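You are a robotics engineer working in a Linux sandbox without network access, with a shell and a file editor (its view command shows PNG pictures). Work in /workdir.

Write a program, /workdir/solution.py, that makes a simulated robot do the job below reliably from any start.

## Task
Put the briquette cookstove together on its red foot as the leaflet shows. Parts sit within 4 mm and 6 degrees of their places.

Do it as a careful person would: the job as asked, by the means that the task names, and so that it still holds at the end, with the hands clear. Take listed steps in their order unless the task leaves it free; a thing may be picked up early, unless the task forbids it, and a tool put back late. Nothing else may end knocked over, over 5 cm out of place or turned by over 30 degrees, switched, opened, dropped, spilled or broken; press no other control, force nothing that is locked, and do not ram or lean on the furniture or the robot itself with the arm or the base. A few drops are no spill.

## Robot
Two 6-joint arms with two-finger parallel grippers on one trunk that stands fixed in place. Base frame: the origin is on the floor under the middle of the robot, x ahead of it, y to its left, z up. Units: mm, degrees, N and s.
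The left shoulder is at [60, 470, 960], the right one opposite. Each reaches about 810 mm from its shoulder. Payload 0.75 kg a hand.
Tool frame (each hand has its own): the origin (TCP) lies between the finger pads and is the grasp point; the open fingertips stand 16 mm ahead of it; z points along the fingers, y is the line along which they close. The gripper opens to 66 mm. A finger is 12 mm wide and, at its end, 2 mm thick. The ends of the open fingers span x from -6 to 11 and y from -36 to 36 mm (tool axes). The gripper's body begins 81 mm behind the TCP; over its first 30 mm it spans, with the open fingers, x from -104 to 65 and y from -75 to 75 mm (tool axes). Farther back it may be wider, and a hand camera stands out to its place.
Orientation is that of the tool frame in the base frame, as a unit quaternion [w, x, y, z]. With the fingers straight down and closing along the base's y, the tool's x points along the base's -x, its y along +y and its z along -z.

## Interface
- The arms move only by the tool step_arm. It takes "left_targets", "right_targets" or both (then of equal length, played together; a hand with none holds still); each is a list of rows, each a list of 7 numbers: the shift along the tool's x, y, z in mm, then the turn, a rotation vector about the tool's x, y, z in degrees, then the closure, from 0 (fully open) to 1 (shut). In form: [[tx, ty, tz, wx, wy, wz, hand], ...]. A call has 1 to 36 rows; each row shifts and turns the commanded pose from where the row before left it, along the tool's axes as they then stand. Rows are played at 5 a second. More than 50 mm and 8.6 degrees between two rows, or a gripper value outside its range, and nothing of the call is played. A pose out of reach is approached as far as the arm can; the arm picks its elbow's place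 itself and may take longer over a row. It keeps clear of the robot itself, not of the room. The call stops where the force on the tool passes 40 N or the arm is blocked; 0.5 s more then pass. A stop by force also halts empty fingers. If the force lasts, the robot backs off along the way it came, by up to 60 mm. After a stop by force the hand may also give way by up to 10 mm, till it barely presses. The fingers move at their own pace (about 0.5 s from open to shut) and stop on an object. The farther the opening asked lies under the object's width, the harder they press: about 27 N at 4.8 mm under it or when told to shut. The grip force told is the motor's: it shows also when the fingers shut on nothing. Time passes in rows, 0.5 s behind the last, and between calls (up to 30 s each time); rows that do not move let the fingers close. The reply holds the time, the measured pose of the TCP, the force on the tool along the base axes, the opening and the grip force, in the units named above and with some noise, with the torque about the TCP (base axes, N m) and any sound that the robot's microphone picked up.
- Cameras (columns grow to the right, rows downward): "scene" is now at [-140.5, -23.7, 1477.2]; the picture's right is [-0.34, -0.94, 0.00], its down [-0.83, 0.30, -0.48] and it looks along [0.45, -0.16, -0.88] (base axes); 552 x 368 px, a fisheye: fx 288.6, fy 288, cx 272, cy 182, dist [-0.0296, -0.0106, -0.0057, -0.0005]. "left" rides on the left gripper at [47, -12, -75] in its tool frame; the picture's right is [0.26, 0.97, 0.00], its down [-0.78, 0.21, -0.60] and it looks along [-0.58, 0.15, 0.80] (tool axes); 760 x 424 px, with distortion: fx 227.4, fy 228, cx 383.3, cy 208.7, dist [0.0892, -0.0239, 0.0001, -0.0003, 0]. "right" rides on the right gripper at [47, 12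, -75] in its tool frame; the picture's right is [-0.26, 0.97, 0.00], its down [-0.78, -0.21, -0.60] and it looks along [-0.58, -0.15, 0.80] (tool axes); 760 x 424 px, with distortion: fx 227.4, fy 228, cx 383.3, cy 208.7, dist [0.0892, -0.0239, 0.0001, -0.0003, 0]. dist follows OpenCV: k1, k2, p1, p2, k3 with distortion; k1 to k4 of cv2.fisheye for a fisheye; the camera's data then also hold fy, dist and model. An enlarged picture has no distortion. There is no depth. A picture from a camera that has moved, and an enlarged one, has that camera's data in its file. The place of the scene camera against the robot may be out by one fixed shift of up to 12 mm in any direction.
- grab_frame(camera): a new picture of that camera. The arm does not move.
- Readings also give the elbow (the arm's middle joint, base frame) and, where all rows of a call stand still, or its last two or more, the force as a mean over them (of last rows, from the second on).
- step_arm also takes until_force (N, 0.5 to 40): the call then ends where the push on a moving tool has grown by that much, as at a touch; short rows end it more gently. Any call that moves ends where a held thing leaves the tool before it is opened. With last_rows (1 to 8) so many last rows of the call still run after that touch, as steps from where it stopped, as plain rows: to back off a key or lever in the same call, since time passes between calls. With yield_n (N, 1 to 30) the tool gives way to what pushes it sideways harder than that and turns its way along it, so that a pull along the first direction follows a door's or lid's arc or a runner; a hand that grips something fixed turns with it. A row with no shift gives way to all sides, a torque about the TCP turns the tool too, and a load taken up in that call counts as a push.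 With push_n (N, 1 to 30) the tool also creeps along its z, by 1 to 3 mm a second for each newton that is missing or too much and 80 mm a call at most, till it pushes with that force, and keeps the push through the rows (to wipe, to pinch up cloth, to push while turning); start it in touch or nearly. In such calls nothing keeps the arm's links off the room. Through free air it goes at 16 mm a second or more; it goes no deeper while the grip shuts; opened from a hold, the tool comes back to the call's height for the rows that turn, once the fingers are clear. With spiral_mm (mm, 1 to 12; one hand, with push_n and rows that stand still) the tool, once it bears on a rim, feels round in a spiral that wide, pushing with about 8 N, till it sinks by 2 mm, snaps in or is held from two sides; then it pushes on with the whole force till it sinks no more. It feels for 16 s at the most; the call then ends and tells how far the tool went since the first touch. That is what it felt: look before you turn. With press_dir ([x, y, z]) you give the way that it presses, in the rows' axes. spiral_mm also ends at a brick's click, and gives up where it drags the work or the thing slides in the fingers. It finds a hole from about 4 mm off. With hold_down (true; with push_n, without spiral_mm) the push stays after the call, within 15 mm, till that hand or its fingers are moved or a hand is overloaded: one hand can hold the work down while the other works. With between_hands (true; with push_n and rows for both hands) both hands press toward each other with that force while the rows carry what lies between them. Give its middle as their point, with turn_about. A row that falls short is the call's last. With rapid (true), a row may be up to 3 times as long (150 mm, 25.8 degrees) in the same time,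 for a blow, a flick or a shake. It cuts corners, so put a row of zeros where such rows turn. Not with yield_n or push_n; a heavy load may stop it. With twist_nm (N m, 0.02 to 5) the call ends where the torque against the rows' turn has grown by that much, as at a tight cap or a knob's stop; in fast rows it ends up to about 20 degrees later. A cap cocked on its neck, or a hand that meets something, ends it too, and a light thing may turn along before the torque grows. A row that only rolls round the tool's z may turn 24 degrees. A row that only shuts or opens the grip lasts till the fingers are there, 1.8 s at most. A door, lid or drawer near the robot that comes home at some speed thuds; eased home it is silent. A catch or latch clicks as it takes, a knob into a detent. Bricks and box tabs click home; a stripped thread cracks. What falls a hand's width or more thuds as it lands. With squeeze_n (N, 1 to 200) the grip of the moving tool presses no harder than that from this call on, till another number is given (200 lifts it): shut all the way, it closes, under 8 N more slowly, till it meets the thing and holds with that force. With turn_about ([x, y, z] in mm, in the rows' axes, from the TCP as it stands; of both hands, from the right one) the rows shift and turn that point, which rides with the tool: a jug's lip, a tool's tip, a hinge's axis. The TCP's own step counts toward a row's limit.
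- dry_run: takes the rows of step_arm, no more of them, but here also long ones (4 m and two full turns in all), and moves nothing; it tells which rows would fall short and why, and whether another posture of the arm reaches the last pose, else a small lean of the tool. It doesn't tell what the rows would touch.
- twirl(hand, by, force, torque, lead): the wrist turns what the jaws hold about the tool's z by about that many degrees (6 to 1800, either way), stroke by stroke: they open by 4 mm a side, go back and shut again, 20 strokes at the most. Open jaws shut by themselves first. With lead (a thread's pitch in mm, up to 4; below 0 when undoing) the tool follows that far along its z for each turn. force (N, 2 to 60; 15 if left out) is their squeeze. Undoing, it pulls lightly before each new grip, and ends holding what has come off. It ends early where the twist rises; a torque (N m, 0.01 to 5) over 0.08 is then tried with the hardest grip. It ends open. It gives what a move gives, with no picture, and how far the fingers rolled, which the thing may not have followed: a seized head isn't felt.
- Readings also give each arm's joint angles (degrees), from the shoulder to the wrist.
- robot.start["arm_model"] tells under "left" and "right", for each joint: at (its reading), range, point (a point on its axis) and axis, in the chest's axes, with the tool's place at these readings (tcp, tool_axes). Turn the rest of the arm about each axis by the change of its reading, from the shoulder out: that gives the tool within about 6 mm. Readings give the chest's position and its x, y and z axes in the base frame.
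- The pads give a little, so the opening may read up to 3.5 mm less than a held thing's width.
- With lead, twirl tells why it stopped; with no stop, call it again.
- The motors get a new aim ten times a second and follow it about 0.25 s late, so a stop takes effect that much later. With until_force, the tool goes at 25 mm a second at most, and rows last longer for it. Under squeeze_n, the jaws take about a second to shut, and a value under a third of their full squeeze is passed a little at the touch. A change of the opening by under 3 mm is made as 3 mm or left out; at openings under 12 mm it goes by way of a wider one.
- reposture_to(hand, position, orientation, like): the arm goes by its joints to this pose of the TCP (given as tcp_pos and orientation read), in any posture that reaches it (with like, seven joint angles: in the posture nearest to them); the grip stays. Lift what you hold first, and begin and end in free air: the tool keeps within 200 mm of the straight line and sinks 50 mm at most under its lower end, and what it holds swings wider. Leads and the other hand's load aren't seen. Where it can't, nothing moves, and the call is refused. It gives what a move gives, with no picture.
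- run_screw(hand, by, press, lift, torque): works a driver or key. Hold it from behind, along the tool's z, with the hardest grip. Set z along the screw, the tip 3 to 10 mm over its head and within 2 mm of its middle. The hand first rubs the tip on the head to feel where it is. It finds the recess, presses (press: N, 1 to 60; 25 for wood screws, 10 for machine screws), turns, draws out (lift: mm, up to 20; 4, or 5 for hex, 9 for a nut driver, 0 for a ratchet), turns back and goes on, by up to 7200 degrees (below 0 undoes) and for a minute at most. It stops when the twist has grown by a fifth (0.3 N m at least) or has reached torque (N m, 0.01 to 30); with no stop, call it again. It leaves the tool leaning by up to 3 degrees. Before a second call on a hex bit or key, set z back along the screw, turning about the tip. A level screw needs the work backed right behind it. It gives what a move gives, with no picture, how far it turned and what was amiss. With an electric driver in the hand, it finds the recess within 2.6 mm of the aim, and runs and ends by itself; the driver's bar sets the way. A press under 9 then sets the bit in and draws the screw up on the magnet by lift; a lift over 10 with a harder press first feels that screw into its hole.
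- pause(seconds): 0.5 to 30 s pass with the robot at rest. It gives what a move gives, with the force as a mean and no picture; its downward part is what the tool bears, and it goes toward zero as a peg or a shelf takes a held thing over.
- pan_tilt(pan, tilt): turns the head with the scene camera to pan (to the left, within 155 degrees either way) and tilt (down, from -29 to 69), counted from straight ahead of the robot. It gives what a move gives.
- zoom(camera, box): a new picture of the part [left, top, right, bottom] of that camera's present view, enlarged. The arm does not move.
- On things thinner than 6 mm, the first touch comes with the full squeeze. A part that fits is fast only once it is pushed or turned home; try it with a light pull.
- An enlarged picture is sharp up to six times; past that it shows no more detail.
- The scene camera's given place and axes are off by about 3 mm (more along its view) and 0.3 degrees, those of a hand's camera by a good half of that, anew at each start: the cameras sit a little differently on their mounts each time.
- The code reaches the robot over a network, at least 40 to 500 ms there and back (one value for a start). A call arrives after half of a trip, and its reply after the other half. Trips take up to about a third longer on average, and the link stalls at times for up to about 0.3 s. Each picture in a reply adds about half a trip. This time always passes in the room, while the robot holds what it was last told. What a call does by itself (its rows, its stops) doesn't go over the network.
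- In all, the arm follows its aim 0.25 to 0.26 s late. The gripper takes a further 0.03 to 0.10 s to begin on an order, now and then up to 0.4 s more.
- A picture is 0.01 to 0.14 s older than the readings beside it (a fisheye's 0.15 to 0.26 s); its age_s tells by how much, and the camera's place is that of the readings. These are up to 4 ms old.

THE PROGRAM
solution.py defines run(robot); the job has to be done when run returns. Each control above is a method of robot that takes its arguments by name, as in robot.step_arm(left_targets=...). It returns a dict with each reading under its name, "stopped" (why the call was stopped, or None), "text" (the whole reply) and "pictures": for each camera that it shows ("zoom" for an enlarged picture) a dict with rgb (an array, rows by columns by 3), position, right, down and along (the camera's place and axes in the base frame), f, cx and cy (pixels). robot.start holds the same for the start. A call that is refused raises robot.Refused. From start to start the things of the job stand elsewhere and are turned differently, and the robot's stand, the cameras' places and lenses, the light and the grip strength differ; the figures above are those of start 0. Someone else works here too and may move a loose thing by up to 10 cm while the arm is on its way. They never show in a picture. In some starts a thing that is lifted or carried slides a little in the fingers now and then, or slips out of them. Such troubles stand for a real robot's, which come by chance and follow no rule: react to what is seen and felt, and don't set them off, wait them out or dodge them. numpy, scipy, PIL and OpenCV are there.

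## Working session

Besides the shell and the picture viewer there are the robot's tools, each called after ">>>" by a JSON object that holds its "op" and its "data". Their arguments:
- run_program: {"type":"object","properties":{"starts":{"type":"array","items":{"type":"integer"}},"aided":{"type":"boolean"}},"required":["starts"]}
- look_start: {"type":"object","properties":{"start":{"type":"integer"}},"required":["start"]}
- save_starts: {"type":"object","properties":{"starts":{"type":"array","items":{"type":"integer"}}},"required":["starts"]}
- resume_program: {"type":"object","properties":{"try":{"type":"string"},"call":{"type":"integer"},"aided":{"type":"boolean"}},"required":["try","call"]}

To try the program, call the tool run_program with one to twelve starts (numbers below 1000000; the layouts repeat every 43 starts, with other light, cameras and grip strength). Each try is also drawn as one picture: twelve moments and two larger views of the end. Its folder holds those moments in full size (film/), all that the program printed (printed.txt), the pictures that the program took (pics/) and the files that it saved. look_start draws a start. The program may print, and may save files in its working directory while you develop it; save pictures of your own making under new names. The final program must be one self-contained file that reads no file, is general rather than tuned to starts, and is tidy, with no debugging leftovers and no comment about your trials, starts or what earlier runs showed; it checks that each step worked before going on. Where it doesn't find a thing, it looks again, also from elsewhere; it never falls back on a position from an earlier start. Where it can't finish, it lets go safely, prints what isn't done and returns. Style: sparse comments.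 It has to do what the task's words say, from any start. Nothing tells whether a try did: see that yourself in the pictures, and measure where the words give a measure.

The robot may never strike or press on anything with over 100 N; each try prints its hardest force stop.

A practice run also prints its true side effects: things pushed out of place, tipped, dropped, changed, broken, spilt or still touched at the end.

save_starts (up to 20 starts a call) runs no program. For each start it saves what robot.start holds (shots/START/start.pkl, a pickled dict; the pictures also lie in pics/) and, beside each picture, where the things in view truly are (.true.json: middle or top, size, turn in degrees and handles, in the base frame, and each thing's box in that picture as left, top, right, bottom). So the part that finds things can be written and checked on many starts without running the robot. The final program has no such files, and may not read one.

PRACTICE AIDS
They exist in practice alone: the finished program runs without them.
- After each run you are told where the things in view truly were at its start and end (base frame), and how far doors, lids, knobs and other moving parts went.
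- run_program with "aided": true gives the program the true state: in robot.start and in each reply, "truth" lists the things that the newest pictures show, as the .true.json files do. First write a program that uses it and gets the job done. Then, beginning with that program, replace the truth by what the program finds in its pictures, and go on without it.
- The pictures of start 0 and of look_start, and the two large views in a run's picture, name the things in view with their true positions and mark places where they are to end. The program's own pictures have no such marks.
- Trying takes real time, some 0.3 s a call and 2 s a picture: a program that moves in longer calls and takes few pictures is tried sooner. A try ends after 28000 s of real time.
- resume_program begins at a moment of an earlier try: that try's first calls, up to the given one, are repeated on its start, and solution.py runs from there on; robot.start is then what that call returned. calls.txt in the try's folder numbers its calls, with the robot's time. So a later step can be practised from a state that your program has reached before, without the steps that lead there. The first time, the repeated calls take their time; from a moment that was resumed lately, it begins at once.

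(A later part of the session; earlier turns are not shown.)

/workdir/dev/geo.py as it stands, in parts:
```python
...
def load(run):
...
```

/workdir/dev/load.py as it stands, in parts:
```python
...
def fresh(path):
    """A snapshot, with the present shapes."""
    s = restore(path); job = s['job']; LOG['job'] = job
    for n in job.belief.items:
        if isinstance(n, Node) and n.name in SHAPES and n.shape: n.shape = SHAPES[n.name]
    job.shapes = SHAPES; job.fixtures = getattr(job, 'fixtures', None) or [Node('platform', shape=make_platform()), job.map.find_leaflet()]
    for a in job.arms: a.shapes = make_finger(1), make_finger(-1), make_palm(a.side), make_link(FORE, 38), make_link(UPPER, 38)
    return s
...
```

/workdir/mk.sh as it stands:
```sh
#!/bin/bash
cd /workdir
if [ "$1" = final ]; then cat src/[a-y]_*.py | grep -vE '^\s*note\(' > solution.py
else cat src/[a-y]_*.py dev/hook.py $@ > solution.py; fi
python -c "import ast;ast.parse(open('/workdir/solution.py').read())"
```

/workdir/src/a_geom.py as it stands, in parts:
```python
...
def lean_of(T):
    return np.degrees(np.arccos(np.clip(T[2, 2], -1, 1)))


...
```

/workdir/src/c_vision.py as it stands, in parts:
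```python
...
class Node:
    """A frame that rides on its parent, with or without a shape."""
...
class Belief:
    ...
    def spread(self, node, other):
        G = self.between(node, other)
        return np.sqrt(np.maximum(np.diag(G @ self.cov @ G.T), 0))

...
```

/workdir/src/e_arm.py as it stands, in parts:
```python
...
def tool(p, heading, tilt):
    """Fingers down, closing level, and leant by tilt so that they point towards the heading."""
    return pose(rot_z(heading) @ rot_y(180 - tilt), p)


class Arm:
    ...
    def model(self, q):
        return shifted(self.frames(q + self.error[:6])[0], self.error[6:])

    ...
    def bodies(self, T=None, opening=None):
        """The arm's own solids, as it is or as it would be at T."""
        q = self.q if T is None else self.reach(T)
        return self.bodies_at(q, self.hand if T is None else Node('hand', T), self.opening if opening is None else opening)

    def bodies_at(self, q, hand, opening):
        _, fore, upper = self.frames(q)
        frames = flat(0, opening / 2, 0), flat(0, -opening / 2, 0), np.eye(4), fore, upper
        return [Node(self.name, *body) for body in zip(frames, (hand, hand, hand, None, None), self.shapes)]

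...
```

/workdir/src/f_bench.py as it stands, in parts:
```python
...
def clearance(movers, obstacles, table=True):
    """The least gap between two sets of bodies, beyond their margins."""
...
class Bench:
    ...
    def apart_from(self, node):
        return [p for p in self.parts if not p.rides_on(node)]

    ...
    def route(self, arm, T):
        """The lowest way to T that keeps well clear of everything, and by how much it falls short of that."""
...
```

>>> {"op": "run_program", "data": {"starts": [30,31,32,33,34,35,36,37,38,39,40,41]}}

```text
start 30: the program ran to its end; ended at 906 s after 606 calls; force stops 0; side effects: none; picture: runs/037_start30/film.png
truly, at the start (base frame, mm): stove foot middle [499.0, 5.0, 756.0], turned -101.0 degrees; ash cup middle [322.0, 48.0, 751.0], turned -61.0 degrees; pillar middle [373.0, 397.0, 778.0], turned -97.0 degrees; pillar middle [368.0, 349.0, 778.0], turned -97.0 degrees; pillar middle [363.0, 301.0, 778.0], turned -97.0 degrees; grate middle [512.0, 190.0, 749.0], turned 97.0 degrees; clay liner middle [520.0, 320.0, 776.0], turned -82.0 degrees; stove jacket middle [311.0, -86.0, 790.0], turned -13.0 degrees; top ring middle [480.0, -373.0, 755.0], turned 155.0 degrees; pot rest middle [275.0, -228.0, 770.0], turned -68.0 degrees; pot rest middle [293.0, -272.0, 770.0], turned -68.0 degrees; pot rest middle [311.0, -317.0, 770.0], turned -68.0 degrees; pillar block middle [368.0, 349.0, 753.0], turned -97.0 degrees; slotted holder middle [293.0, -272.0, 751.0], turned -68.0 degrees
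truly, at the end (base frame, mm): stove foot middle [432.0, -31.0, 756.0], turned -118.0 degrees; grate middle [432.0, -22.0, 815.0], turned 2.0 degrees; stove jacket middle [431.0, -31.0, 861.0], turned -57.0 degrees; top ring middle [431.0, -31.0, 918.0], turned 122.0 degrees; pot rest middle [429.0, 9.0, 936.0], turned -179.0 degrees; pot rest middle [466.0, -49.0, 936.0], turned -118.0 degrees; pot rest middle [397.0, -51.0, 936.0], turned -58.0 degrees; pillar block middle [370.0, 349.0, 753.0], turned -96.0 degrees; slotted holder middle [292.0, -273.0, 751.0], turned -66.0 degrees
The stove is assembled.

start 31: the program ran to its end; ended at 960 s after 589 calls; force stops 0; side effects: none; picture: runs/037_start31/film.png
truly, at the start (base frame, mm): stove foot middle [512.0, 62.0, 756.0], turned -111.0 degrees; ash cup middle [283.0, 235.0, 751.0], turned 75.0 degrees; pillar middle [286.0, 444.0, 778.0], turned -88.0 degrees; pillar middle [287.0, 396.0, 778.0], turned -88.0 degrees; pillar middle [289.0, 348.0, 778.0], turned -88.0 degrees; grate middle [525.0, 256.0, 749.0], turned -177.0 degrees; clay liner middle [402.0, 426.0, 776.0], turned -96.0 degrees; stove jacket middle [417.0, -157.0, 790.0], turned -76.0 degrees; top ring middle [572.0, -306.0, 755.0], turned -129.0 degrees; pot rest middle [276.0, -101.0, 770.0], turned -76.0 degrees; pot rest middle [288.0, -148.0, 770.0], turned -76.0 degrees; pot rest middle [300.0, -194.0, 770.0], turned -76.0 degrees; slotted holder middle [288.0, -148.0, 751.0], turned -76.0 degrees; pillar block middle [287.0, 396.0, 753.0], turned -88.0 degrees
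truly, at the end (base frame, mm): stove foot middle [402.0, 1.0, 756.0], turned -116.0 degrees; grate middle [394.0, -4.0, 815.0], turned 124.0 degrees; stove jacket middle [403.0, 2.0, 861.0], turned -114.0 degrees; top ring middle [402.0, 3.0, 918.0], turned -117.0 degrees; pot rest middle [437.0, -15.0, 936.0], turned -116.0 degrees; pot rest middle [400.0, 42.0, 936.0], turned 3.0 degrees; pot rest middle [368.0, -19.0, 936.0], turned -57.0 degrees; pillar block middle [289.0, 396.0, 753.0], turned -87.0 degrees
Setback at the grate: the grate is not seen where it should be.
The stove is assembled.

start 32: the program ran to its end; ended at 1039 s after 594 calls; force stops 0; side effects: none; picture: runs/037_start32/film.png
truly, at the start (base frame, mm): stove foot middle [488.0, -4.0, 756.0], turned -91.0 degrees; ash cup middle [295.0, 270.0, 751.0], turned -85.0 degrees; pillar middle [409.0, 286.0, 778.0], turned -71.0 degrees; pillar middle [425.0, 240.0, 778.0], turned -71.0 degrees; pillar middle [440.0, 195.0, 778.0], turned -71.0 degrees; grate middle [576.0, 250.0, 749.0], turned -22.0 degrees; clay liner middle [441.0, 419.0, 776.0], turned 107.0 degrees; stove jacket middle [575.0, -194.0, 790.0], turned 100.0 degrees; top ring middle [660.0, -382.0, 755.0], turned 95.0 degrees; pot rest middle [402.0, -140.0, 770.0], turned -80.0 degrees; pot rest middle [411.0, -187.0, 770.0], turned -80.0 degrees; pot rest middle [419.0, -234.0, 770.0], turned -80.0 degrees; pillar block middle [425.0, 240.0, 753.0], turned -71.0 degrees; slotted holder middle [411.0, -187.0, 751.0], turned -80.0 degrees
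truly, at the end (base frame, mm): stove foot middle [395.0, -7.0, 756.0], turned -95.0 degrees; grate middle [405.0, -8.0, 815.0], turned -95.0 degrees; stove jacket middle [396.0, -7.0, 861.0], turned 94.0 degrees; top ring middle [397.0, -7.0, 918.0], turned 145.0 degrees; pot rest middle [437.0, -10.0, 936.0], turned -95.0 degrees; pot rest middle [380.0, 29.0, 936.0], turned -155.0 degrees; pot rest middle [374.0, -39.0, 936.0], turned -35.0 degrees
Setback at the foot: the foot is not seen where it should be.
The stove is assembled.

start 33: the program ran to its end; ended at 967 s after 669 calls; force stops 0; side effects: none; picture: runs/037_start33/film.png
truly, at the start (base frame, mm): stove foot middle [526.0, -6.0, 756.0], turned -18.0 degrees; ash cup middle [305.0, 136.0, 751.0], turned -29.0 degrees; pillar middle [360.0, 404.0, 778.0], turned -76.0 degrees; pillar middle [371.0, 357.0, 778.0], turned -76.0 degrees; pillar middle [383.0, 311.0, 778.0], turned -76.0 degrees; grate middle [555.0, 186.0, 749.0], turned 14.0 degrees; clay liner middle [581.0, 365.0, 776.0], turned -58.0 degrees; stove jacket middle [488.0, -203.0, 790.0], turned -175.0 degrees; top ring middle [582.0, -421.0, 755.0], turned -11.0 degrees; pot rest middle [348.0, -146.0, 770.0], turned -92.0 degrees; pot rest middle [346.0, -194.0, 770.0], turned -92.0 degrees; pot rest middle [345.0, -242.0, 770.0], turned -92.0 degrees; pillar block middle [371.0, 357.0, 753.0], turned -76.0 degrees; slotted holder middle [346.0, -194.0, 751.0], turned -92.0 degrees
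truly, at the end (base frame, mm): stove foot middle [400.0, -14.0, 756.0], turned -28.0 degrees; ash cup middle [399.0, -15.0, 765.0], turned -87.0 degrees; grate middle [405.0, -6.0, 815.0], turned -29.0 degrees; stove jacket middle [400.0, -15.0, 861.0], turned 125.0 degrees; top ring middle [400.0, -14.0, 918.0], turned 91.0 degrees; pot rest middle [420.0, 21.0, 936.0], turned -29.0 degrees; pot rest middle [421.0, -48.0, 936.0], turned -149.0 degrees; pot rest middle [360.0, -15.0, 936.0], turned -89.0 degrees; pillar block middle [373.0, 358.0, 753.0], turned -76.0 degrees
Setback at the cup: the left arm was stopped in row 6 (left hand): the held thing left the tool.
Setback at the check: the ring does not sit right.
The stove is assembled.

start 34: the program ran to its end; ended at 958 s after 659 calls; force stops 0; side effects: none; picture: runs/037_start34/film.png
truly, at the start (base frame, mm): stove foot middle [621.0, -78.0, 756.0], turned -78.0 degrees; ash cup middle [393.0, 309.0, 751.0], turned 82.0 degrees; pillar middle [475.0, 338.0, 778.0], turned -90.0 degrees; pillar middle [475.0, 290.0, 778.0], turned -90.0 degrees; pillar middle [475.0, 242.0, 778.0], turned -90.0 degrees; grate middle [606.0, 167.0, 749.0], turned 38.0 degrees; clay liner middle [636.0, 385.0, 776.0], turned 136.0 degrees; stove jacket middle [674.0, -297.0, 790.0], turned -107.0 degrees; top ring middle [612.0, -451.0, 755.0], turned -109.0 degrees; pot rest middle [491.0, -298.0, 770.0], turned -97.0 degrees; pot rest middle [485.0, -346.0, 770.0], turned -97.0 degrees; pot rest middle [479.0, -394.0, 770.0], turned -97.0 degrees; pillar block middle [475.0, 290.0, 753.0], turned -90.0 degrees; slotted holder middle [485.0, -346.0, 751.0], turned -97.0 degrees
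truly, at the end (base frame, mm): stove foot middle [447.0, -23.0, 756.0], turned -58.0 degrees; ash cup middle [448.0, -24.0, 765.0], turned -21.0 degrees; pillar middle [394.0, 5.0, 786.0], turned -136.0 degrees; pillar middle [498.0, 9.0, 786.0], turned -163.0 degrees; pillar middle [449.0, -83.0, 786.0], turned 180.0 degrees; grate middle [439.0, -18.0, 815.0], turned 62.0 degrees; clay liner middle [447.0, -22.0, 847.0], turned 110.0 degrees; stove jacket middle [448.0, -22.0, 861.0], turned -61.0 degrees; top ring middle [448.0, -22.0, 918.0], turned -58.0 degrees; pot rest middle [482.0, -1.0, 936.0], turned -58.0 degrees; pot rest middle [413.0, -3.0, 936.0], turned -118.0 degrees; pot rest middle [450.0, -62.0, 936.0], turned 2.0 degrees; slotted holder middle [485.0, -346.0, 751.0], turned -97.0 degrees
Setback at the check: the ring does not sit right.
The stove is assembled.

start 35: the program ran to its end; ended at 946 s after 540 calls; force stops 0; side effects: none; picture: runs/037_start35/film.png
truly, at the start (base frame, mm): stove foot middle [409.0, -92.0, 756.0], turned -101.0 degrees; ash cup middle [584.0, -5.0, 751.0], turned 163.0 degrees; pillar middle [385.0, 176.0, 778.0], turned -68.0 degrees; pillar middle [403.0, 131.0, 778.0], turned -68.0 degrees; pillar middle [421.0, 87.0, 778.0], turned -68.0 degrees; grate middle [661.0, 228.0, 749.0], turned -58.0 degrees; clay liner middle [436.0, 318.0, 776.0], turned 166.0 degrees; stove jacket middle [625.0, -240.0, 790.0], turned 151.0 degrees; top ring middle [512.0, -477.0, 755.0], turned -164.0 degrees; pot rest middle [456.0, -246.0, 770.0], turned -78.0 degrees; pot rest middle [466.0, -292.0, 770.0], turned -78.0 degrees; pot rest middle [477.0, -339.0, 770.0], turned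 -78.0 degrees; pillar block middle [403.0, 131.0, 753.0], turned -68.0 degrees; slotted holder middle [466.0, -292.0, 751.0], turned -78.0 degrees
truly, at the end (base frame, mm): stove foot middle [375.0, -47.0, 756.0], turned -95.0 degrees; ash cup middle [374.0, -48.0, 765.0], turned 112.0 degrees; pillar middle [350.0, 7.0, 786.0], turned -64.0 degrees; pillar middle [435.0, -52.0, 786.0], turned -35.0 degrees; grate middle [385.0, -48.0, 815.0], turned -95.0 degrees; stove jacket middle [375.0, -46.0, 861.0], turned -155.0 degrees; top ring middle [375.0, -45.0, 918.0], turned -95.0 degrees; pot rest middle [415.0, -48.0, 936.0], turned -95.0 degrees; pot rest middle [358.0, -9.0, 936.0], turned 25.0 degrees; pot rest middle [352.0, -77.0, 936.0], turned -35.0 degrees
The stove is assembled.

start 36: the program ran to its end; ended at 655 s after 419 calls; force stops 0; side effects: none; picture: runs/037_start36/film.png
truly, at the start (base frame, mm): stove foot middle [458.0, -74.0, 756.0], turned -89.0 degrees; ash cup middle [442.0, 97.0, 751.0], turned 160.0 degrees; pillar middle [327.0, 351.0, 778.0], turned -66.0 degrees; pillar middle [347.0, 307.0, 778.0], turned -66.0 degrees; pillar middle [366.0, 263.0, 778.0], turned -66.0 degrees; grate middle [580.0, 102.0, 749.0], turned 14.0 degrees; clay liner middle [464.0, 271.0, 776.0], turned 90.0 degrees; stove jacket middle [480.0, -288.0, 790.0], turned 81.0 degrees; top ring middle [569.0, -445.0, 755.0], turned 15.0 degrees; pot rest middle [356.0, -255.0, 770.0], turned -112.0 degrees; pot rest middle [338.0, -300.0, 770.0], turned -112.0 degrees; pot rest middle [320.0, -344.0, 770.0], turned -112.0 degrees; pillar block middle [347.0, 307.0, 753.0], turned -66.0 degrees; slotted holder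 middle [338.0, -300.0, 751.0], turned -112.0 degrees
truly, at the end (base frame, mm): stove foot middle [399.0, -34.0, 756.0], turned -75.0 degrees; ash cup middle [400.0, -35.0, 765.0], turned 115.0 degrees; grate middle [393.0, -27.0, 815.0], turned 45.0 degrees; clay liner middle [401.0, -35.0, 847.0], turned 106.0 degrees; stove jacket middle [400.0, -34.0, 861.0], turned 67.0 degrees; top ring middle [461.0, -389.0, 755.0], turned 41.0 degrees; pillar block middle [350.0, 305.0, 753.0], turned -64.0 degrees; slotted holder middle [338.0, -300.0, 751.0], turned -112.0 degrees
Setback at the ring: there is no clear way for the left hand.
Setback at the search: there is no clear way for the left hand.
Setback at the search: there is no clear way for the left hand.
Setback at the search: there is no clear way for the left hand.
Setback at the search: there is no clear way for the left hand.
Setback at the search: there is no clear way for the left hand.
Setback at the search: there is no clear way for the left hand.
Setback at the search: there is no clear way for the left hand.
Stopped: there is no clear way for the left hand. Not done: ring, rest, check.

start 37: the program ran to its end; ended at 593 s after 430 calls; force stops 0; side effects: none; picture: runs/037_start37/film.png
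truly, at the start (base frame, mm): stove foot middle [381.0, -158.0, 756.0], turned -164.0 degrees; ash cup middle [565.0, -167.0, 751.0], turned -59.0 degrees; pillar middle [335.0, 195.0, 778.0], turned -66.0 degrees; pillar middle [355.0, 151.0, 778.0], turned -66.0 degrees; pillar middle [375.0, 108.0, 778.0], turned -66.0 degrees; grate middle [527.0, 79.0, 749.0], turned -73.0 degrees; clay liner middle [406.0, 287.0, 776.0], turned 5.0 degrees; stove jacket middle [543.0, -334.0, 790.0], turned 8.0 degrees; top ring middle [501.0, -484.0, 755.0], turned 170.0 degrees; pot rest middle [317.0, -399.0, 770.0], turned -76.0 degrees; pot rest middle [329.0, -445.0, 770.0], turned -76.0 degrees; pot rest middle [340.0, -492.0, 770.0], turned -76.0 degrees; pillar block middle [355.0, 151.0, 753.0], turned -66.0 degrees; slotted holder middle [329.0, -445.0, 751.0], turned -76.0 degrees
truly, at the end (base frame, mm): stove foot middle [351.0, -58.0, 756.0], turned -129.0 degrees; ash cup middle [351.0, -59.0, 765.0], turned -38.0 degrees; pillar middle [360.0, 1.0, 786.0], turned -67.0 degrees; grate middle [358.0, -64.0, 815.0], turned -129.0 degrees; clay liner middle [350.0, -57.0, 847.0], turned -109.0 degrees; stove jacket middle [351.0, -58.0, 861.0], turned 44.0 degrees; top ring middle [494.0, -234.0, 755.0], turned 178.0 degrees; pot rest middle [317.0, -399.0, 770.0], turned -76.0 degrees; pot rest middle [329.0, -445.0, 770.0], turned -76.0 degrees; pot rest middle [340.0, -492.0, 770.0], turned -76.0 degrees; slotted holder middle [329.0, -445.0, 751.0], turned -76.0 degrees
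Setback at the ring: there is no clear way for the left hand.
Setback at the search: there is no clear way for the left hand.
Setback at the search: there is no clear way for the left hand.
Setback at the search: there is no clear way for the left hand.
Setback at the search: there is no clear way for the left hand.
Setback at the search: there is no clear way for the left hand.
Setback at the search: there is no clear way for the left hand.
Setback at the search: there is no clear way for the left hand.
Stopped: there is no clear way for the left hand. Not done: ring, rest, check.

start 38: the program ran to its end; ended at 1021 s after 630 calls; force stops 0; side effects: none; picture: runs/037_start38/film.png
truly, at the start (base frame, mm): stove foot middle [588.0, 16.0, 756.0], turned 15.0 degrees; ash cup middle [402.0, 526.0, 751.0], turned -1.0 degrees; pillar middle [487.0, 368.0, 778.0], turned -99.0 degrees; pillar middle [479.0, 321.0, 778.0], turned -99.0 degrees; pillar middle [472.0, 273.0, 778.0], turned -99.0 degrees; grate middle [388.0, 68.0, 749.0], turned 176.0 degrees; clay liner middle [592.0, 227.0, 776.0], turned 173.0 degrees; stove jacket middle [502.0, -174.0, 790.0], turned -12.0 degrees; top ring middle [613.0, -489.0, 755.0], turned 137.0 degrees; pot rest middle [382.0, -215.0, 770.0], turned -92.0 degrees; pot rest middle [381.0, -263.0, 770.0], turned -92.0 degrees; pot rest middle [379.0, -311.0, 770.0], turned -92.0 degrees; pillar block middle [479.0, 321.0, 753.0], turned -99.0 degrees; slotted holder middle [381.0, -263.0, 751.0], turned -92.0 degrees
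truly, at the end (base frame, mm): stove foot middle [421.0, -24.0, 756.0], turned -7.0 degrees; pillar middle [429.0, 36.0, 786.0], turned -156.0 degrees; grate middle [429.0, -30.0, 815.0], turned -127.0 degrees; clay liner middle [422.0, -24.0, 847.0], turned 136.0 degrees; stove jacket middle [421.0, -23.0, 861.0], turned -34.0 degrees; top ring middle [420.0, -23.0, 918.0], turned -127.0 degrees; pot rest middle [425.0, 17.0, 936.0], turned -8.0 degrees; pot rest middle [452.0, -47.0, 936.0], turned -127.0 degrees; pot rest middle [383.0, -38.0, 936.0], turned -67.0 degrees; pillar block middle [480.0, 321.0, 753.0], turned -98.0 degrees; slotted holder middle [380.0, -260.0, 751.0], turned -92.0 degrees
Setback at the foot: the grate is not seen where it should be.
Setback at the pillar: the grate has been moved.
Setback at the pillar: the grate has been moved.
The stove is assembled.

start 39: the program ran to its end; ended at 1028 s after 653 calls; force stops 0; side effects: none; picture: runs/037_start39/film.png
truly, at the start (base frame, mm): stove foot middle [599.0, -54.0, 756.0], turned 7.0 degrees; ash cup middle [437.0, -49.0, 751.0], turned 118.0 degrees; pillar middle [433.0, 219.0, 778.0], turned -94.0 degrees; pillar middle [429.0, 171.0, 778.0], turned -94.0 degrees; pillar middle [426.0, 124.0, 778.0], turned -94.0 degrees; grate middle [641.0, 145.0, 749.0], turned -173.0 degrees; clay liner middle [454.0, 373.0, 776.0], turned -3.0 degrees; stove jacket middle [658.0, -240.0, 790.0], turned 82.0 degrees; top ring middle [640.0, -412.0, 755.0], turned 103.0 degrees; pot rest middle [507.0, -375.0, 770.0], turned -110.0 degrees; pot rest middle [491.0, -421.0, 770.0], turned -110.0 degrees; pillar block middle [429.0, 171.0, 753.0], turned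 -94.0 degrees
truly, at the end (base frame, mm): stove foot middle [448.0, -20.0, 756.0], turned -39.0 degrees; ash cup middle [446.0, -19.0, 765.0], turned 124.0 degrees; pillar middle [388.0, -10.0, 786.0], turned -111.0 degrees; pillar middle [469.0, -76.0, 786.0], turned -158.0 degrees; grate middle [451.0, -29.0, 815.0], turned -159.0 degrees; stove jacket middle [447.0, -20.0, 861.0], turned 117.0 degrees; top ring middle [446.0, -21.0, 918.0], turned -160.0 degrees; pot rest middle [472.0, 10.0, 936.0], turned -40.0 degrees; pot rest middle [406.0, -14.0, 936.0], turned -101.0 degrees; pot rest middle [459.0, -59.0, 936.0], turned -160.0 degrees; slotted holder middle [489.0, -421.0, 751.0], turned -110.0 degrees
The stove is assembled.

start 40: the program ran to its end; ended at 890 s after 598 calls; force stops 0; side effects: none; picture: runs/037_start40/film.png
truly, at the start (base frame, mm): stove foot middle [502.0, -55.0, 756.0], turned -85.0 degrees; ash cup middle [664.0, 300.0, 751.0], turned 58.0 degrees; pillar middle [471.0, 344.0, 778.0], turned -122.0 degrees; pillar middle [445.0, 303.0, 778.0], turned -122.0 degrees; pillar middle [420.0, 263.0, 778.0], turned -122.0 degrees; grate middle [629.0, 146.0, 749.0], turned -1.0 degrees; clay liner middle [596.0, 409.0, 776.0], turned 57.0 degrees; stove jacket middle [618.0, -259.0, 790.0], turned 112.0 degrees; top ring middle [608.0, -426.0, 755.0], turned -148.0 degrees; pot rest middle [419.0, -309.0, 770.0], turned -62.0 degrees; pot rest middle [442.0, -351.0, 770.0], turned -62.0 degrees; pot rest middle [464.0, -394.0, 770.0], turned -62.0 degrees; pillar block middle [445.0, 303.0, 753.0], turned -122.0 degrees; slotted holder middle [442.0, -351.0, 751.0], turned -62.0 degrees
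truly, at the end (base frame, mm): stove foot middle [452.0, -15.0, 756.0], turned -81.0 degrees; ash cup middle [452.0, -15.0, 765.0], turned 23.0 degrees; grate middle [462.0, -14.0, 815.0], turned -81.0 degrees; clay liner middle [452.0, -15.0, 847.0], turned -8.0 degrees; stove jacket middle [452.0, -16.0, 861.0], turned 105.0 degrees; top ring middle [451.0, -17.0, 918.0], turned -83.0 degrees; pot rest middle [436.0, -54.0, 936.0], turned -23.0 degrees; pot rest middle [491.0, -12.0, 936.0], turned 99.0 degrees; pot rest middle [427.0, 15.0, 936.0], turned 37.0 degrees; slotted holder middle [444.0, -350.0, 751.0], turned -61.0 degrees; pillar block middle [443.0, 304.0, 753.0], turned -121.0 degrees
The stove is assembled.

start 41: the program ran to its end; ended at 1046 s after 587 calls; force stops 0; side effects: none; picture: runs/037_start41/film.png
truly, at the start (base frame, mm): stove foot middle [414.0, -167.0, 756.0], turned -101.0 degrees; ash cup middle [291.0, 66.0, 751.0], turned -5.0 degrees; pillar middle [414.0, 310.0, 778.0], turned -86.0 degrees; pillar middle [418.0, 262.0, 778.0], turned -86.0 degrees; pillar middle [421.0, 214.0, 778.0], turned -86.0 degrees; grate middle [426.0, 56.0, 749.0], turned -130.0 degrees; clay liner middle [650.0, 215.0, 776.0], turned -148.0 degrees; stove jacket middle [597.0, -200.0, 790.0], turned -84.0 degrees; top ring middle [654.0, -468.0, 755.0], turned -24.0 degrees; pot rest middle [364.0, -366.0, 770.0], turned -89.0 degrees; pot rest middle [365.0, -414.0, 770.0], turned -89.0 degrees; pot rest middle [366.0, -462.0, 770.0], turned -89.0 degrees; pillar block middle [418.0, 262.0, 753.0], turned -86.0 degrees; slotted holder middle [365.0, -414.0, 751.0], turned -89.0 degrees
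truly, at the end (base frame, mm): stove foot middle [341.0, -80.0, 756.0], turned -89.0 degrees; ash cup middle [341.0, -80.0, 765.0], turned -35.0 degrees; pillar middle [312.0, -133.0, 786.0], turned -178.0 degrees; grate middle [351.0, -80.0, 815.0], turned -90.0 degrees; stove jacket middle [341.0, -79.0, 861.0], turned -28.0 degrees; top ring middle [341.0, -79.0, 918.0], turned 30.0 degrees; pot rest middle [321.0, -44.0, 936.0], turned 30.0 degrees; pot rest middle [381.0, -78.0, 936.0], turned -90.0 degrees; pot rest middle [321.0, -113.0, 936.0], turned -30.0 degrees; slotted holder middle [365.0, -414.0, 751.0], turned -88.0 degrees; pillar block middle [419.0, 264.0, 753.0], turned -85.0 degrees
The stove is assembled.
```

View /workdir/runs/037_start36/film.png

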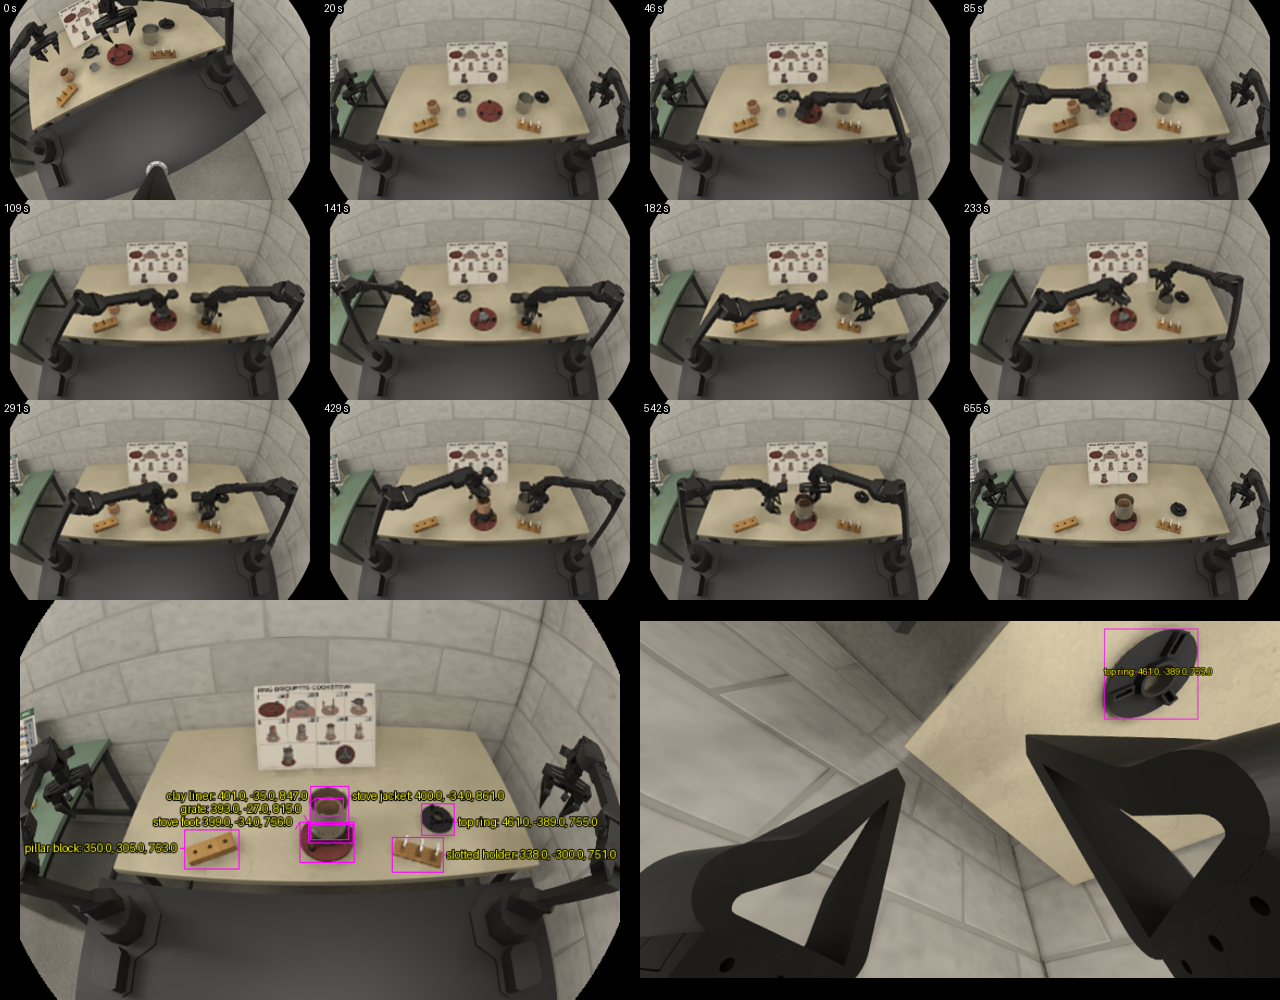

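```bash
cd /workdir; tail -22 runs/037_start36/calls.txt; tail -22 runs/037_start37/calls.txt; cat dev/t2.py | head -40
```

```text
398 611.3 s step_arm
399 613.3 s step_arm
400 615.2 s step_arm
401 617.2 s step_arm
402 619.2 s step_arm
403 621.2 s step_arm
404 630.8 s step_arm
405 631.6 s step_arm
406 631.8 s zoom
407 633.5 s step_arm
408 634.7 s step_arm
409 635.7 s step_arm
410 636.8 s step_arm
411 638.0 s step_arm
412 639.0 s step_arm
413 640.0 s step_arm
414 641.0 s step_arm
415 642.4 s step_arm
416 644.4 s step_arm
417 644.5 s zoom
418 650.1 s step_arm
419 654.8 s step_arm
409 549.7 s step_arm
410 551.6 s step_arm
411 553.5 s step_arm
412 555.4 s step_arm
413 557.3 s step_arm
414 559.1 s step_arm
415 561.0 s step_arm
416 570.2 s step_arm
417 570.3 s zoom
418 571.6 s step_arm
419 572.8 s step_arm
420 573.8 s step_arm
421 574.8 s step_arm
422 575.8 s step_arm
423 576.8 s step_arm
424 577.8 s step_arm
425 578.8 s step_arm
426 580.2 s step_arm
427 582.2 s step_arm
428 582.3 s grab_frame
429 587.9 s step_arm
430 592.5 s step_arm

def _run(robot):
    job = restore('/workdir/runs/019_start3/snap0252_released.pkl', robot)['job']; LOG['job'] = job
    for p in job.stock['pillar']:
        if p.parent is job.foot and p not in job.seated: job.seated[p] = p.T
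    arm = job.left
    lift = Arm.lift
    def slow(self, h):
        if not self.held: return lift(self, h)
        send = Arm.send
        def one(s, rows):
            for i, r in enumerate(rows):
                send(s, [r])
                v = job.snap(s.camera, job.extent([s.held], 35)); Image.fromarray(v.pic['rgb'][::-1, ::-1]).save('row%d.png' % i)
                note('row', r, unscrew(inv(H0) @ s.hand.T), s.force, s.opening)
        H0 = self.hand.T.copy(); note('opening', self.opening)
        Arm.send = one
        try: lift(self, h)
        finally: Arm.send = send
    Arm.lift = slow
    job.review(); job.pick(job.choose_part('pillar'))
```

```bash
cd /workdir && ./mk.sh
```

```text
(no output)
```

>>> {"op": "run_program", "data": {"starts": [36,37,33,34]}}

```text
start 36: the program ran to its end; ended at 671 s after 445 calls; force stops 0; side effects: none; picture: runs/038_start36/film.png
truly, at the start (base frame, mm): stove foot middle [458.0, -74.0, 756.0], turned -89.0 degrees; ash cup middle [442.0, 97.0, 751.0], turned 160.0 degrees; pillar middle [327.0, 351.0, 778.0], turned -66.0 degrees; pillar middle [347.0, 307.0, 778.0], turned -66.0 degrees; pillar middle [366.0, 263.0, 778.0], turned -66.0 degrees; grate middle [580.0, 102.0, 749.0], turned 14.0 degrees; clay liner middle [464.0, 271.0, 776.0], turned 90.0 degrees; stove jacket middle [480.0, -288.0, 790.0], turned 81.0 degrees; top ring middle [569.0, -445.0, 755.0], turned 15.0 degrees; pot rest middle [356.0, -255.0, 770.0], turned -112.0 degrees; pot rest middle [338.0, -300.0, 770.0], turned -112.0 degrees; pot rest middle [320.0, -344.0, 770.0], turned -112.0 degrees; pillar block middle [347.0, 307.0, 753.0], turned -66.0 degrees; slotted holder middle [338.0,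 -300.0, 751.0], turned -112.0 degrees
truly, at the end (base frame, mm): stove foot middle [400.0, -34.0, 756.0], turned -74.0 degrees; ash cup middle [401.0, -34.0, 765.0], turned 110.0 degrees; grate middle [393.0, -27.0, 815.0], turned 46.0 degrees; clay liner middle [401.0, -34.0, 847.0], turned 107.0 degrees; stove jacket middle [400.0, -34.0, 861.0], turned 68.0 degrees; top ring middle [458.0, -391.0, 755.0], turned 41.0 degrees; pillar block middle [350.0, 306.0, 753.0], turned -64.0 degrees; slotted holder middle [338.0, -300.0, 751.0], turned -112.0 degrees
Setback at the ring: there is no clear way for the left hand.
Setback at the search: there is no clear way for the left hand.
Setback at the search: there is no clear way for the left hand.
Setback at the search: there is no clear way for the left hand.
Setback at the search: there is no clear way for the left hand.
Setback at the search: there is no clear way for the left hand.
Setback at the search: there is no clear way for the left hand.
Setback at the search: there is no clear way for the left hand.
Stopped: there is no clear way for the left hand. Not done: ring, rest, check.

start 37: the program ran to its end; ended at 563 s after 429 calls; force stops 0; side effects: none; picture: runs/038_start37/film.png
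truly, at the start (base frame, mm): stove foot middle [381.0, -158.0, 756.0], turned -164.0 degrees; ash cup middle [565.0, -167.0, 751.0], turned -59.0 degrees; pillar middle [335.0, 195.0, 778.0], turned -66.0 degrees; pillar middle [355.0, 151.0, 778.0], turned -66.0 degrees; pillar middle [375.0, 108.0, 778.0], turned -66.0 degrees; grate middle [527.0, 79.0, 749.0], turned -73.0 degrees; clay liner middle [406.0, 287.0, 776.0], turned 5.0 degrees; stove jacket middle [543.0, -334.0, 790.0], turned 8.0 degrees; top ring middle [501.0, -484.0, 755.0], turned 170.0 degrees; pot rest middle [317.0, -399.0, 770.0], turned -76.0 degrees; pot rest middle [329.0, -445.0, 770.0], turned -76.0 degrees; pot rest middle [340.0, -492.0, 770.0], turned -76.0 degrees; pillar block middle [355.0, 151.0, 753.0], turned -66.0 degrees; slotted holder middle [329.0, -445.0, 751.0], turned -76.0 degrees
truly, at the end (base frame, mm): stove foot middle [351.0, -58.0, 756.0], turned -128.0 degrees; ash cup middle [352.0, -59.0, 765.0], turned -37.0 degrees; pillar middle [360.0, 1.0, 786.0], turned -68.0 degrees; grate middle [359.0, -64.0, 815.0], turned -128.0 degrees; clay liner middle [351.0, -59.0, 847.0], turned 26.0 degrees; stove jacket middle [351.0, -58.0, 861.0], turned 30.0 degrees; top ring middle [496.0, -233.0, 755.0], turned 178.0 degrees; pot rest middle [317.0, -399.0, 770.0], turned -76.0 degrees; pot rest middle [329.0, -445.0, 770.0], turned -76.0 degrees; pot rest middle [340.0, -492.0, 770.0], turned -76.0 degrees; slotted holder middle [329.0, -445.0, 751.0], turned -76.0 degrees
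Setback at the ring: there is no clear way for the left hand.
Setback at the search: there is no clear way for the left hand.
Setback at the search: there is no clear way for the left hand.
Setback at the search: there is no clear way for the left hand.
Setback at the search: there is no clear way for the left hand.
Setback at the search: there is no clear way for the left hand.
Setback at the search: there is no clear way for the left hand.
Setback at the search: there is no clear way for the left hand.
Stopped: there is no clear way for the left hand. Not done: ring, rest, check.

start 33: the program ran to its end; ended at 922 s after 623 calls; force stops 0; side effects: none; picture: runs/038_start33/film.png
truly, at the start (base frame, mm): stove foot middle [526.0, -6.0, 756.0], turned -18.0 degrees; ash cup middle [305.0, 136.0, 751.0], turned -29.0 degrees; pillar middle [360.0, 404.0, 778.0], turned -76.0 degrees; pillar middle [371.0, 357.0, 778.0], turned -76.0 degrees; pillar middle [383.0, 311.0, 778.0], turned -76.0 degrees; grate middle [555.0, 186.0, 749.0], turned 14.0 degrees; clay liner middle [581.0, 365.0, 776.0], turned -58.0 degrees; stove jacket middle [488.0, -203.0, 790.0], turned -175.0 degrees; top ring middle [582.0, -421.0, 755.0], turned -11.0 degrees; pot rest middle [348.0, -146.0, 770.0], turned -92.0 degrees; pot rest middle [346.0, -194.0, 770.0], turned -92.0 degrees; pot rest middle [345.0, -242.0, 770.0], turned -92.0 degrees; pillar block middle [371.0, 357.0, 753.0], turned -76.0 degrees; slotted holder middle [346.0, -194.0, 751.0], turned -92.0 degrees
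truly, at the end (base frame, mm): stove foot middle [405.0, -17.0, 756.0], turned -32.0 degrees; ash cup middle [405.0, -17.0, 765.0], turned -106.0 degrees; pillar middle [345.0, -15.0, 786.0], turned -138.0 degrees; pillar middle [437.0, 34.0, 786.0], turned 166.0 degrees; grate middle [410.0, -8.0, 815.0], turned -32.0 degrees; clay liner middle [405.0, -17.0, 847.0], turned -134.0 degrees; stove jacket middle [406.0, -16.0, 861.0], turned 162.0 degrees; top ring middle [407.0, -16.0, 918.0], turned 88.0 degrees; pot rest middle [428.0, 18.0, 936.0], turned -32.0 degrees; pot rest middle [425.0, -52.0, 936.0], turned -153.0 degrees; pot rest middle [367.0, -14.0, 936.0], turned -93.0 degrees; pillar block middle [371.0, 357.0, 753.0], turned -77.0 degrees
Setback at the jacket: the jacket slid in the fingers.
Setback at the jacket: the jacket is not seen where it should be.
The stove is assembled.

start 34: the program ran to its end; ended at 899 s after 611 calls; force stops 0; side effects: none; picture: runs/038_start34/film.png
truly, at the start (base frame, mm): stove foot middle [621.0, -78.0, 756.0], turned -78.0 degrees; ash cup middle [393.0, 309.0, 751.0], turned 82.0 degrees; pillar middle [475.0, 338.0, 778.0], turned -90.0 degrees; pillar middle [475.0, 290.0, 778.0], turned -90.0 degrees; pillar middle [475.0, 242.0, 778.0], turned -90.0 degrees; grate middle [606.0, 167.0, 749.0], turned 38.0 degrees; clay liner middle [636.0, 385.0, 776.0], turned 136.0 degrees; stove jacket middle [674.0, -297.0, 790.0], turned -107.0 degrees; top ring middle [612.0, -451.0, 755.0], turned -109.0 degrees; pot rest middle [491.0, -298.0, 770.0], turned -97.0 degrees; pot rest middle [485.0, -346.0, 770.0], turned -97.0 degrees; pot rest middle [479.0, -394.0, 770.0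], turned -97.0 degrees; pillar block middle [475.0, 290.0, 753.0], turned -90.0 degrees; slotted holder middle [485.0, -346.0, 751.0], turned -97.0 degrees
truly, at the end (base frame, mm): stove foot middle [451.0, -24.0, 756.0], turned -54.0 degrees; ash cup middle [452.0, -25.0, 765.0], turned -17.0 degrees; pillar middle [395.0, 1.0, 786.0], turned -144.0 degrees; pillar middle [499.0, 11.0, 786.0], turned -161.0 degrees; pillar middle [456.0, -84.0, 786.0], turned -161.0 degrees; grate middle [441.0, -20.0, 815.0], turned 66.0 degrees; clay liner middle [451.0, -25.0, 847.0], turned 113.0 degrees; stove jacket middle [451.0, -23.0, 861.0], turned -41.0 degrees; top ring middle [451.0, -23.0, 918.0], turned -54.0 degrees; pot rest middle [484.0, 1.0, 936.0], turned -54.0 degrees; pot rest middle [414.0, -6.0, 936.0], turned -114.0 degrees; pot rest middle [456.0, -62.0, 936.0], turned 6.0 degrees; slotted holder middle [486.0, -346.0, 751.0], turned -97.0 degrees
Setback at the jacket: the jacket is not seen where it should be.
The stove is assembled.
```

```bash
cd /workdir && export OMP_NUM_THREADS=1 OPENBLAS_NUM_THREADS=1; for s in 36 37; do grep -B6 -m1 TROUBLE runs/038_start$s/log.txt | cut -c1-150; ls runs/038_start$s | grep trouble | head -3; done; cat > /tmp/d.py <<'EOF'
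exec(open('/workdir/dev/load.py').read())
note = print
for s in (36, 37):
    d = '/workdir/runs/038_start%d/' % s
    job = fresh(d + sorted(f for f in os.listdir(d) if 'trouble' in f)[0])['job']
    L, R = job.arms
    for a in job.arms: print(a.name, a.hand.T[:3, 3], 'q', a.q, 'lean', lean_of(a.hand.T), a.held and a.held.name, a.opening)
    names = ['f1', 'f2', 'palm', 'fore', 'upper']
    def gaps(q):
        hand = Node('hand', L.model(q)); B = L.bodies_at(q, hand, 66)
        obs = [(p.name, p) for p in job.apart_from(L.hand) + job.fixtures] + [('R' + n, b) for n, b in zip(names, R.bodies())]
        g = sorted((clearance([b], [o], False), n, on) for n, b in zip(names, B) for on, o in obs)
        return [(round(x[0], 1), x[1], x[2]) for x in g[:3]]
    print('now', gaps(L.q))
    T = tool((280, 590, 1030), 28, 0); sf, way = job.route(L, T); print('shortfall', sf, 'spread', job.belief.spread(L.hand, job.scene))
    for a, b in zip(way, way[1:]):
        for q in np.linspace(a, b, 4)[1:]: print('  ', L.model(q)[:3, 3], gaps(q)[:2])
EOF
python /tmp/d.py
```

```text
409  570 plan right ring 0.14 width 44 low 18 tilt 9.0
411  580    look096 ring [5.9] |r 1.00/124 d1.6,0.3 all 1.00 m1.00 firm 0.96
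414  582    look097 ring [1.4] |r 1.00/120 d0.3,0.1 all 1.00 m1.00 firm 0.98
417  586 at grip [-1.1  0.3 -0.9]
421  590    look098 ring [7.4] |r 1.00/100 d0.3,0.5 all 1.00 m1.00 firm 0.94
421  590 held [-0.3  0.1 -0.  -0.4  0.1 -0.3] 43.7
423  601 TROUBLE there is no clear way for the left hand 
snap0423_trouble.pkl
snap0424_trouble.pkl
snap0425_trouble.pkl
393  470 plan right ring 0.03 width 44 low 18 tilt 0.0
395  478    look080 ring [5.9] |r 0.99/143 d2.9,0.2 all 0.99 m0.99 firm 0.87
398  481    look081 ring [1.4] |r 1.00/151 d0.1,0.1 all 1.00 m1.00 firm 0.96
402  486 at grip [-0.4  0.7 -0.2]
405  489    look082 ring [7.4] |r 0.98/122 d0.3,0.2 all 0.98 m0.98 firm 0.90
405  489 held [ 0.3 -0.2  0.1 -0.1  0.2  0.2] 43.7
407  501 TROUBLE there is no clear way for the left hand 
snap0407_trouble.pkl
snap0408_trouble.pkl
snap0409_trouble.pkl
left [405.9  95.2 858.9] q [-40.6  28.   95.4 -30.4  41.8  65.5] lean 152.52295013196013 None 65.9
right [412.1 -37.3 981.3] q [ 50.3  36.2  51.8   3.9  83.5 -23.9] lean 171.7483836365049 ring 43.7
now [(np.float64(23.8), 'palm', 'ring'), (np.float64(29.3), 'palm', 'Rpalm'), (np.float64(45.4), 'fore', 'Rpalm')]
shortfall 17.295704982102293 spread [0.5 0.7 0.5 0.1 0.1 0.2]
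   [405.9  95.5 867.3] [(np.float64(20.7), 'palm', 'Rpalm'), (np.float64(23.8), 'palm', 'ring')]
   [405.9  95.5 876. ] [(np.float64(12.1), 'palm', 'Rpalm'), (np.float64(23.9), 'palm', 'ring')]
   [405.9  95.7 884.6] [(np.float64(3.7), 'palm', 'Rpalm'), (np.float64(32.5), 'palm', 'ring')]
   [443.8 192.9 919.1] [(np.float64(56.6), 'palm', 'Rpalm'), (np.float64(75.1), 'upper', 'platform')]
   [455.6 293.6 949.2] [(np.float64(78.4), 'upper', 'platform'), (80.0, 'f1', 'Rf1')]
   [441.5 390.3 975.2] [(80.0, 'f1', 'Rf1'), (80.0, 'f1', 'Rf2')]
   [404.3 475.6 997.3] [(80.0, 'f1', 'Rf1'), (80.0, 'f1', 'Rf2')]
   [ 348.3  543.5 1015.5] [(80.0, 'f1', 'Rf1'), (80.0, 'f1', 'Rf2')]
   [ 279.5  589.7 1029.9] [(80.0, 'f1', 'Rf1'), (80.0, 'f1', 'Rf2')]
   [ 279.5  589.7 1029.9] [(80.0, 'f1', 'Rf1'), (80.0, 'f1', 'Rf2')]
   [ 279.5  589.7 1029.9] [(80.0, 'f1', 'Rf1'), (80.0, 'f1', 'Rf2')]
   [ 279.5  589.7 1029.9] [(80.0, 'f1', 'Rf1'), (80.0, 'f1', 'Rf2')]
left [409.7 113.1 861.4] q [-39.7  31.5  84.8 -15.9  59.8  74.6] lean 164.51602793315564 None 65.7
right [352.7 -61.5 975.8] q [ 55.2  31.4  60.9  -0.6  86.7 -24.4] lean 178.8218659702581 ring 43.7
now [(np.float64(16.6), 'palm', 'Rpalm'), (np.float64(43.9), 'palm', 'ring'), (np.float64(65.8), 'fore', 'Rpalm')]
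shortfall 21.239317551014736 spread [0.6 0.6 0.5 0.1 0.1 0.2]
   [409.4 113.3 869.2] [(np.float64(8.8), 'palm', 'Rpalm'), (np.float64(43.7), 'palm', 'ring')]
   [409.4 113.3 877.1] [(np.float64(0.9), 'palm', 'Rpalm'), (np.float64(43.6), 'palm', 'ring')]
   [409.3 113.5 885. ] [(np.float64(-6.6), 'palm', 'Rpalm'), (np.float64(43.6), 'palm', 'ring')]
   [446.  211.8 922.5] [(np.float64(73.6), 'upper', 'platform'), (np.float64(76.1), 'palm', 'Rpalm')]
   [455.2 311.6 955. ] [(np.float64(76.8), 'upper', 'platform'), (80.0, 'f1', 'Rf1')]
   [438.5 405.  982.3] [(80.0, 'f1', 'Rf1'), (80.0, 'f1', 'Rf2')]
   [ 400.1  485.5 1003.9] [(80.0, 'f1', 'Rf1'), (80.0, 'f1', 'Rf2')]
   [ 345.1  548.  1019.9] [(80.0, 'f1', 'Rf1'), (80.0, 'f1', 'Rf2')]
   [ 280.   589.5 1030.1] [(80.0, 'f1', 'Rf1'), (80.0, 'f1', 'Rf2')]
   [ 280.   589.5 1030.1] [(80.0, 'f1', 'Rf1'), (80.0, 'f1', 'Rf2')]
   [ 280.   589.5 1030.1] [(80.0, 'f1', 'Rf1'), (80.0, 'f1', 'Rf2')]
   [ 280.   589.5 1030.1] [(80.0, 'f1', 'Rf1'), (80.0, 'f1', 'Rf2')]
```

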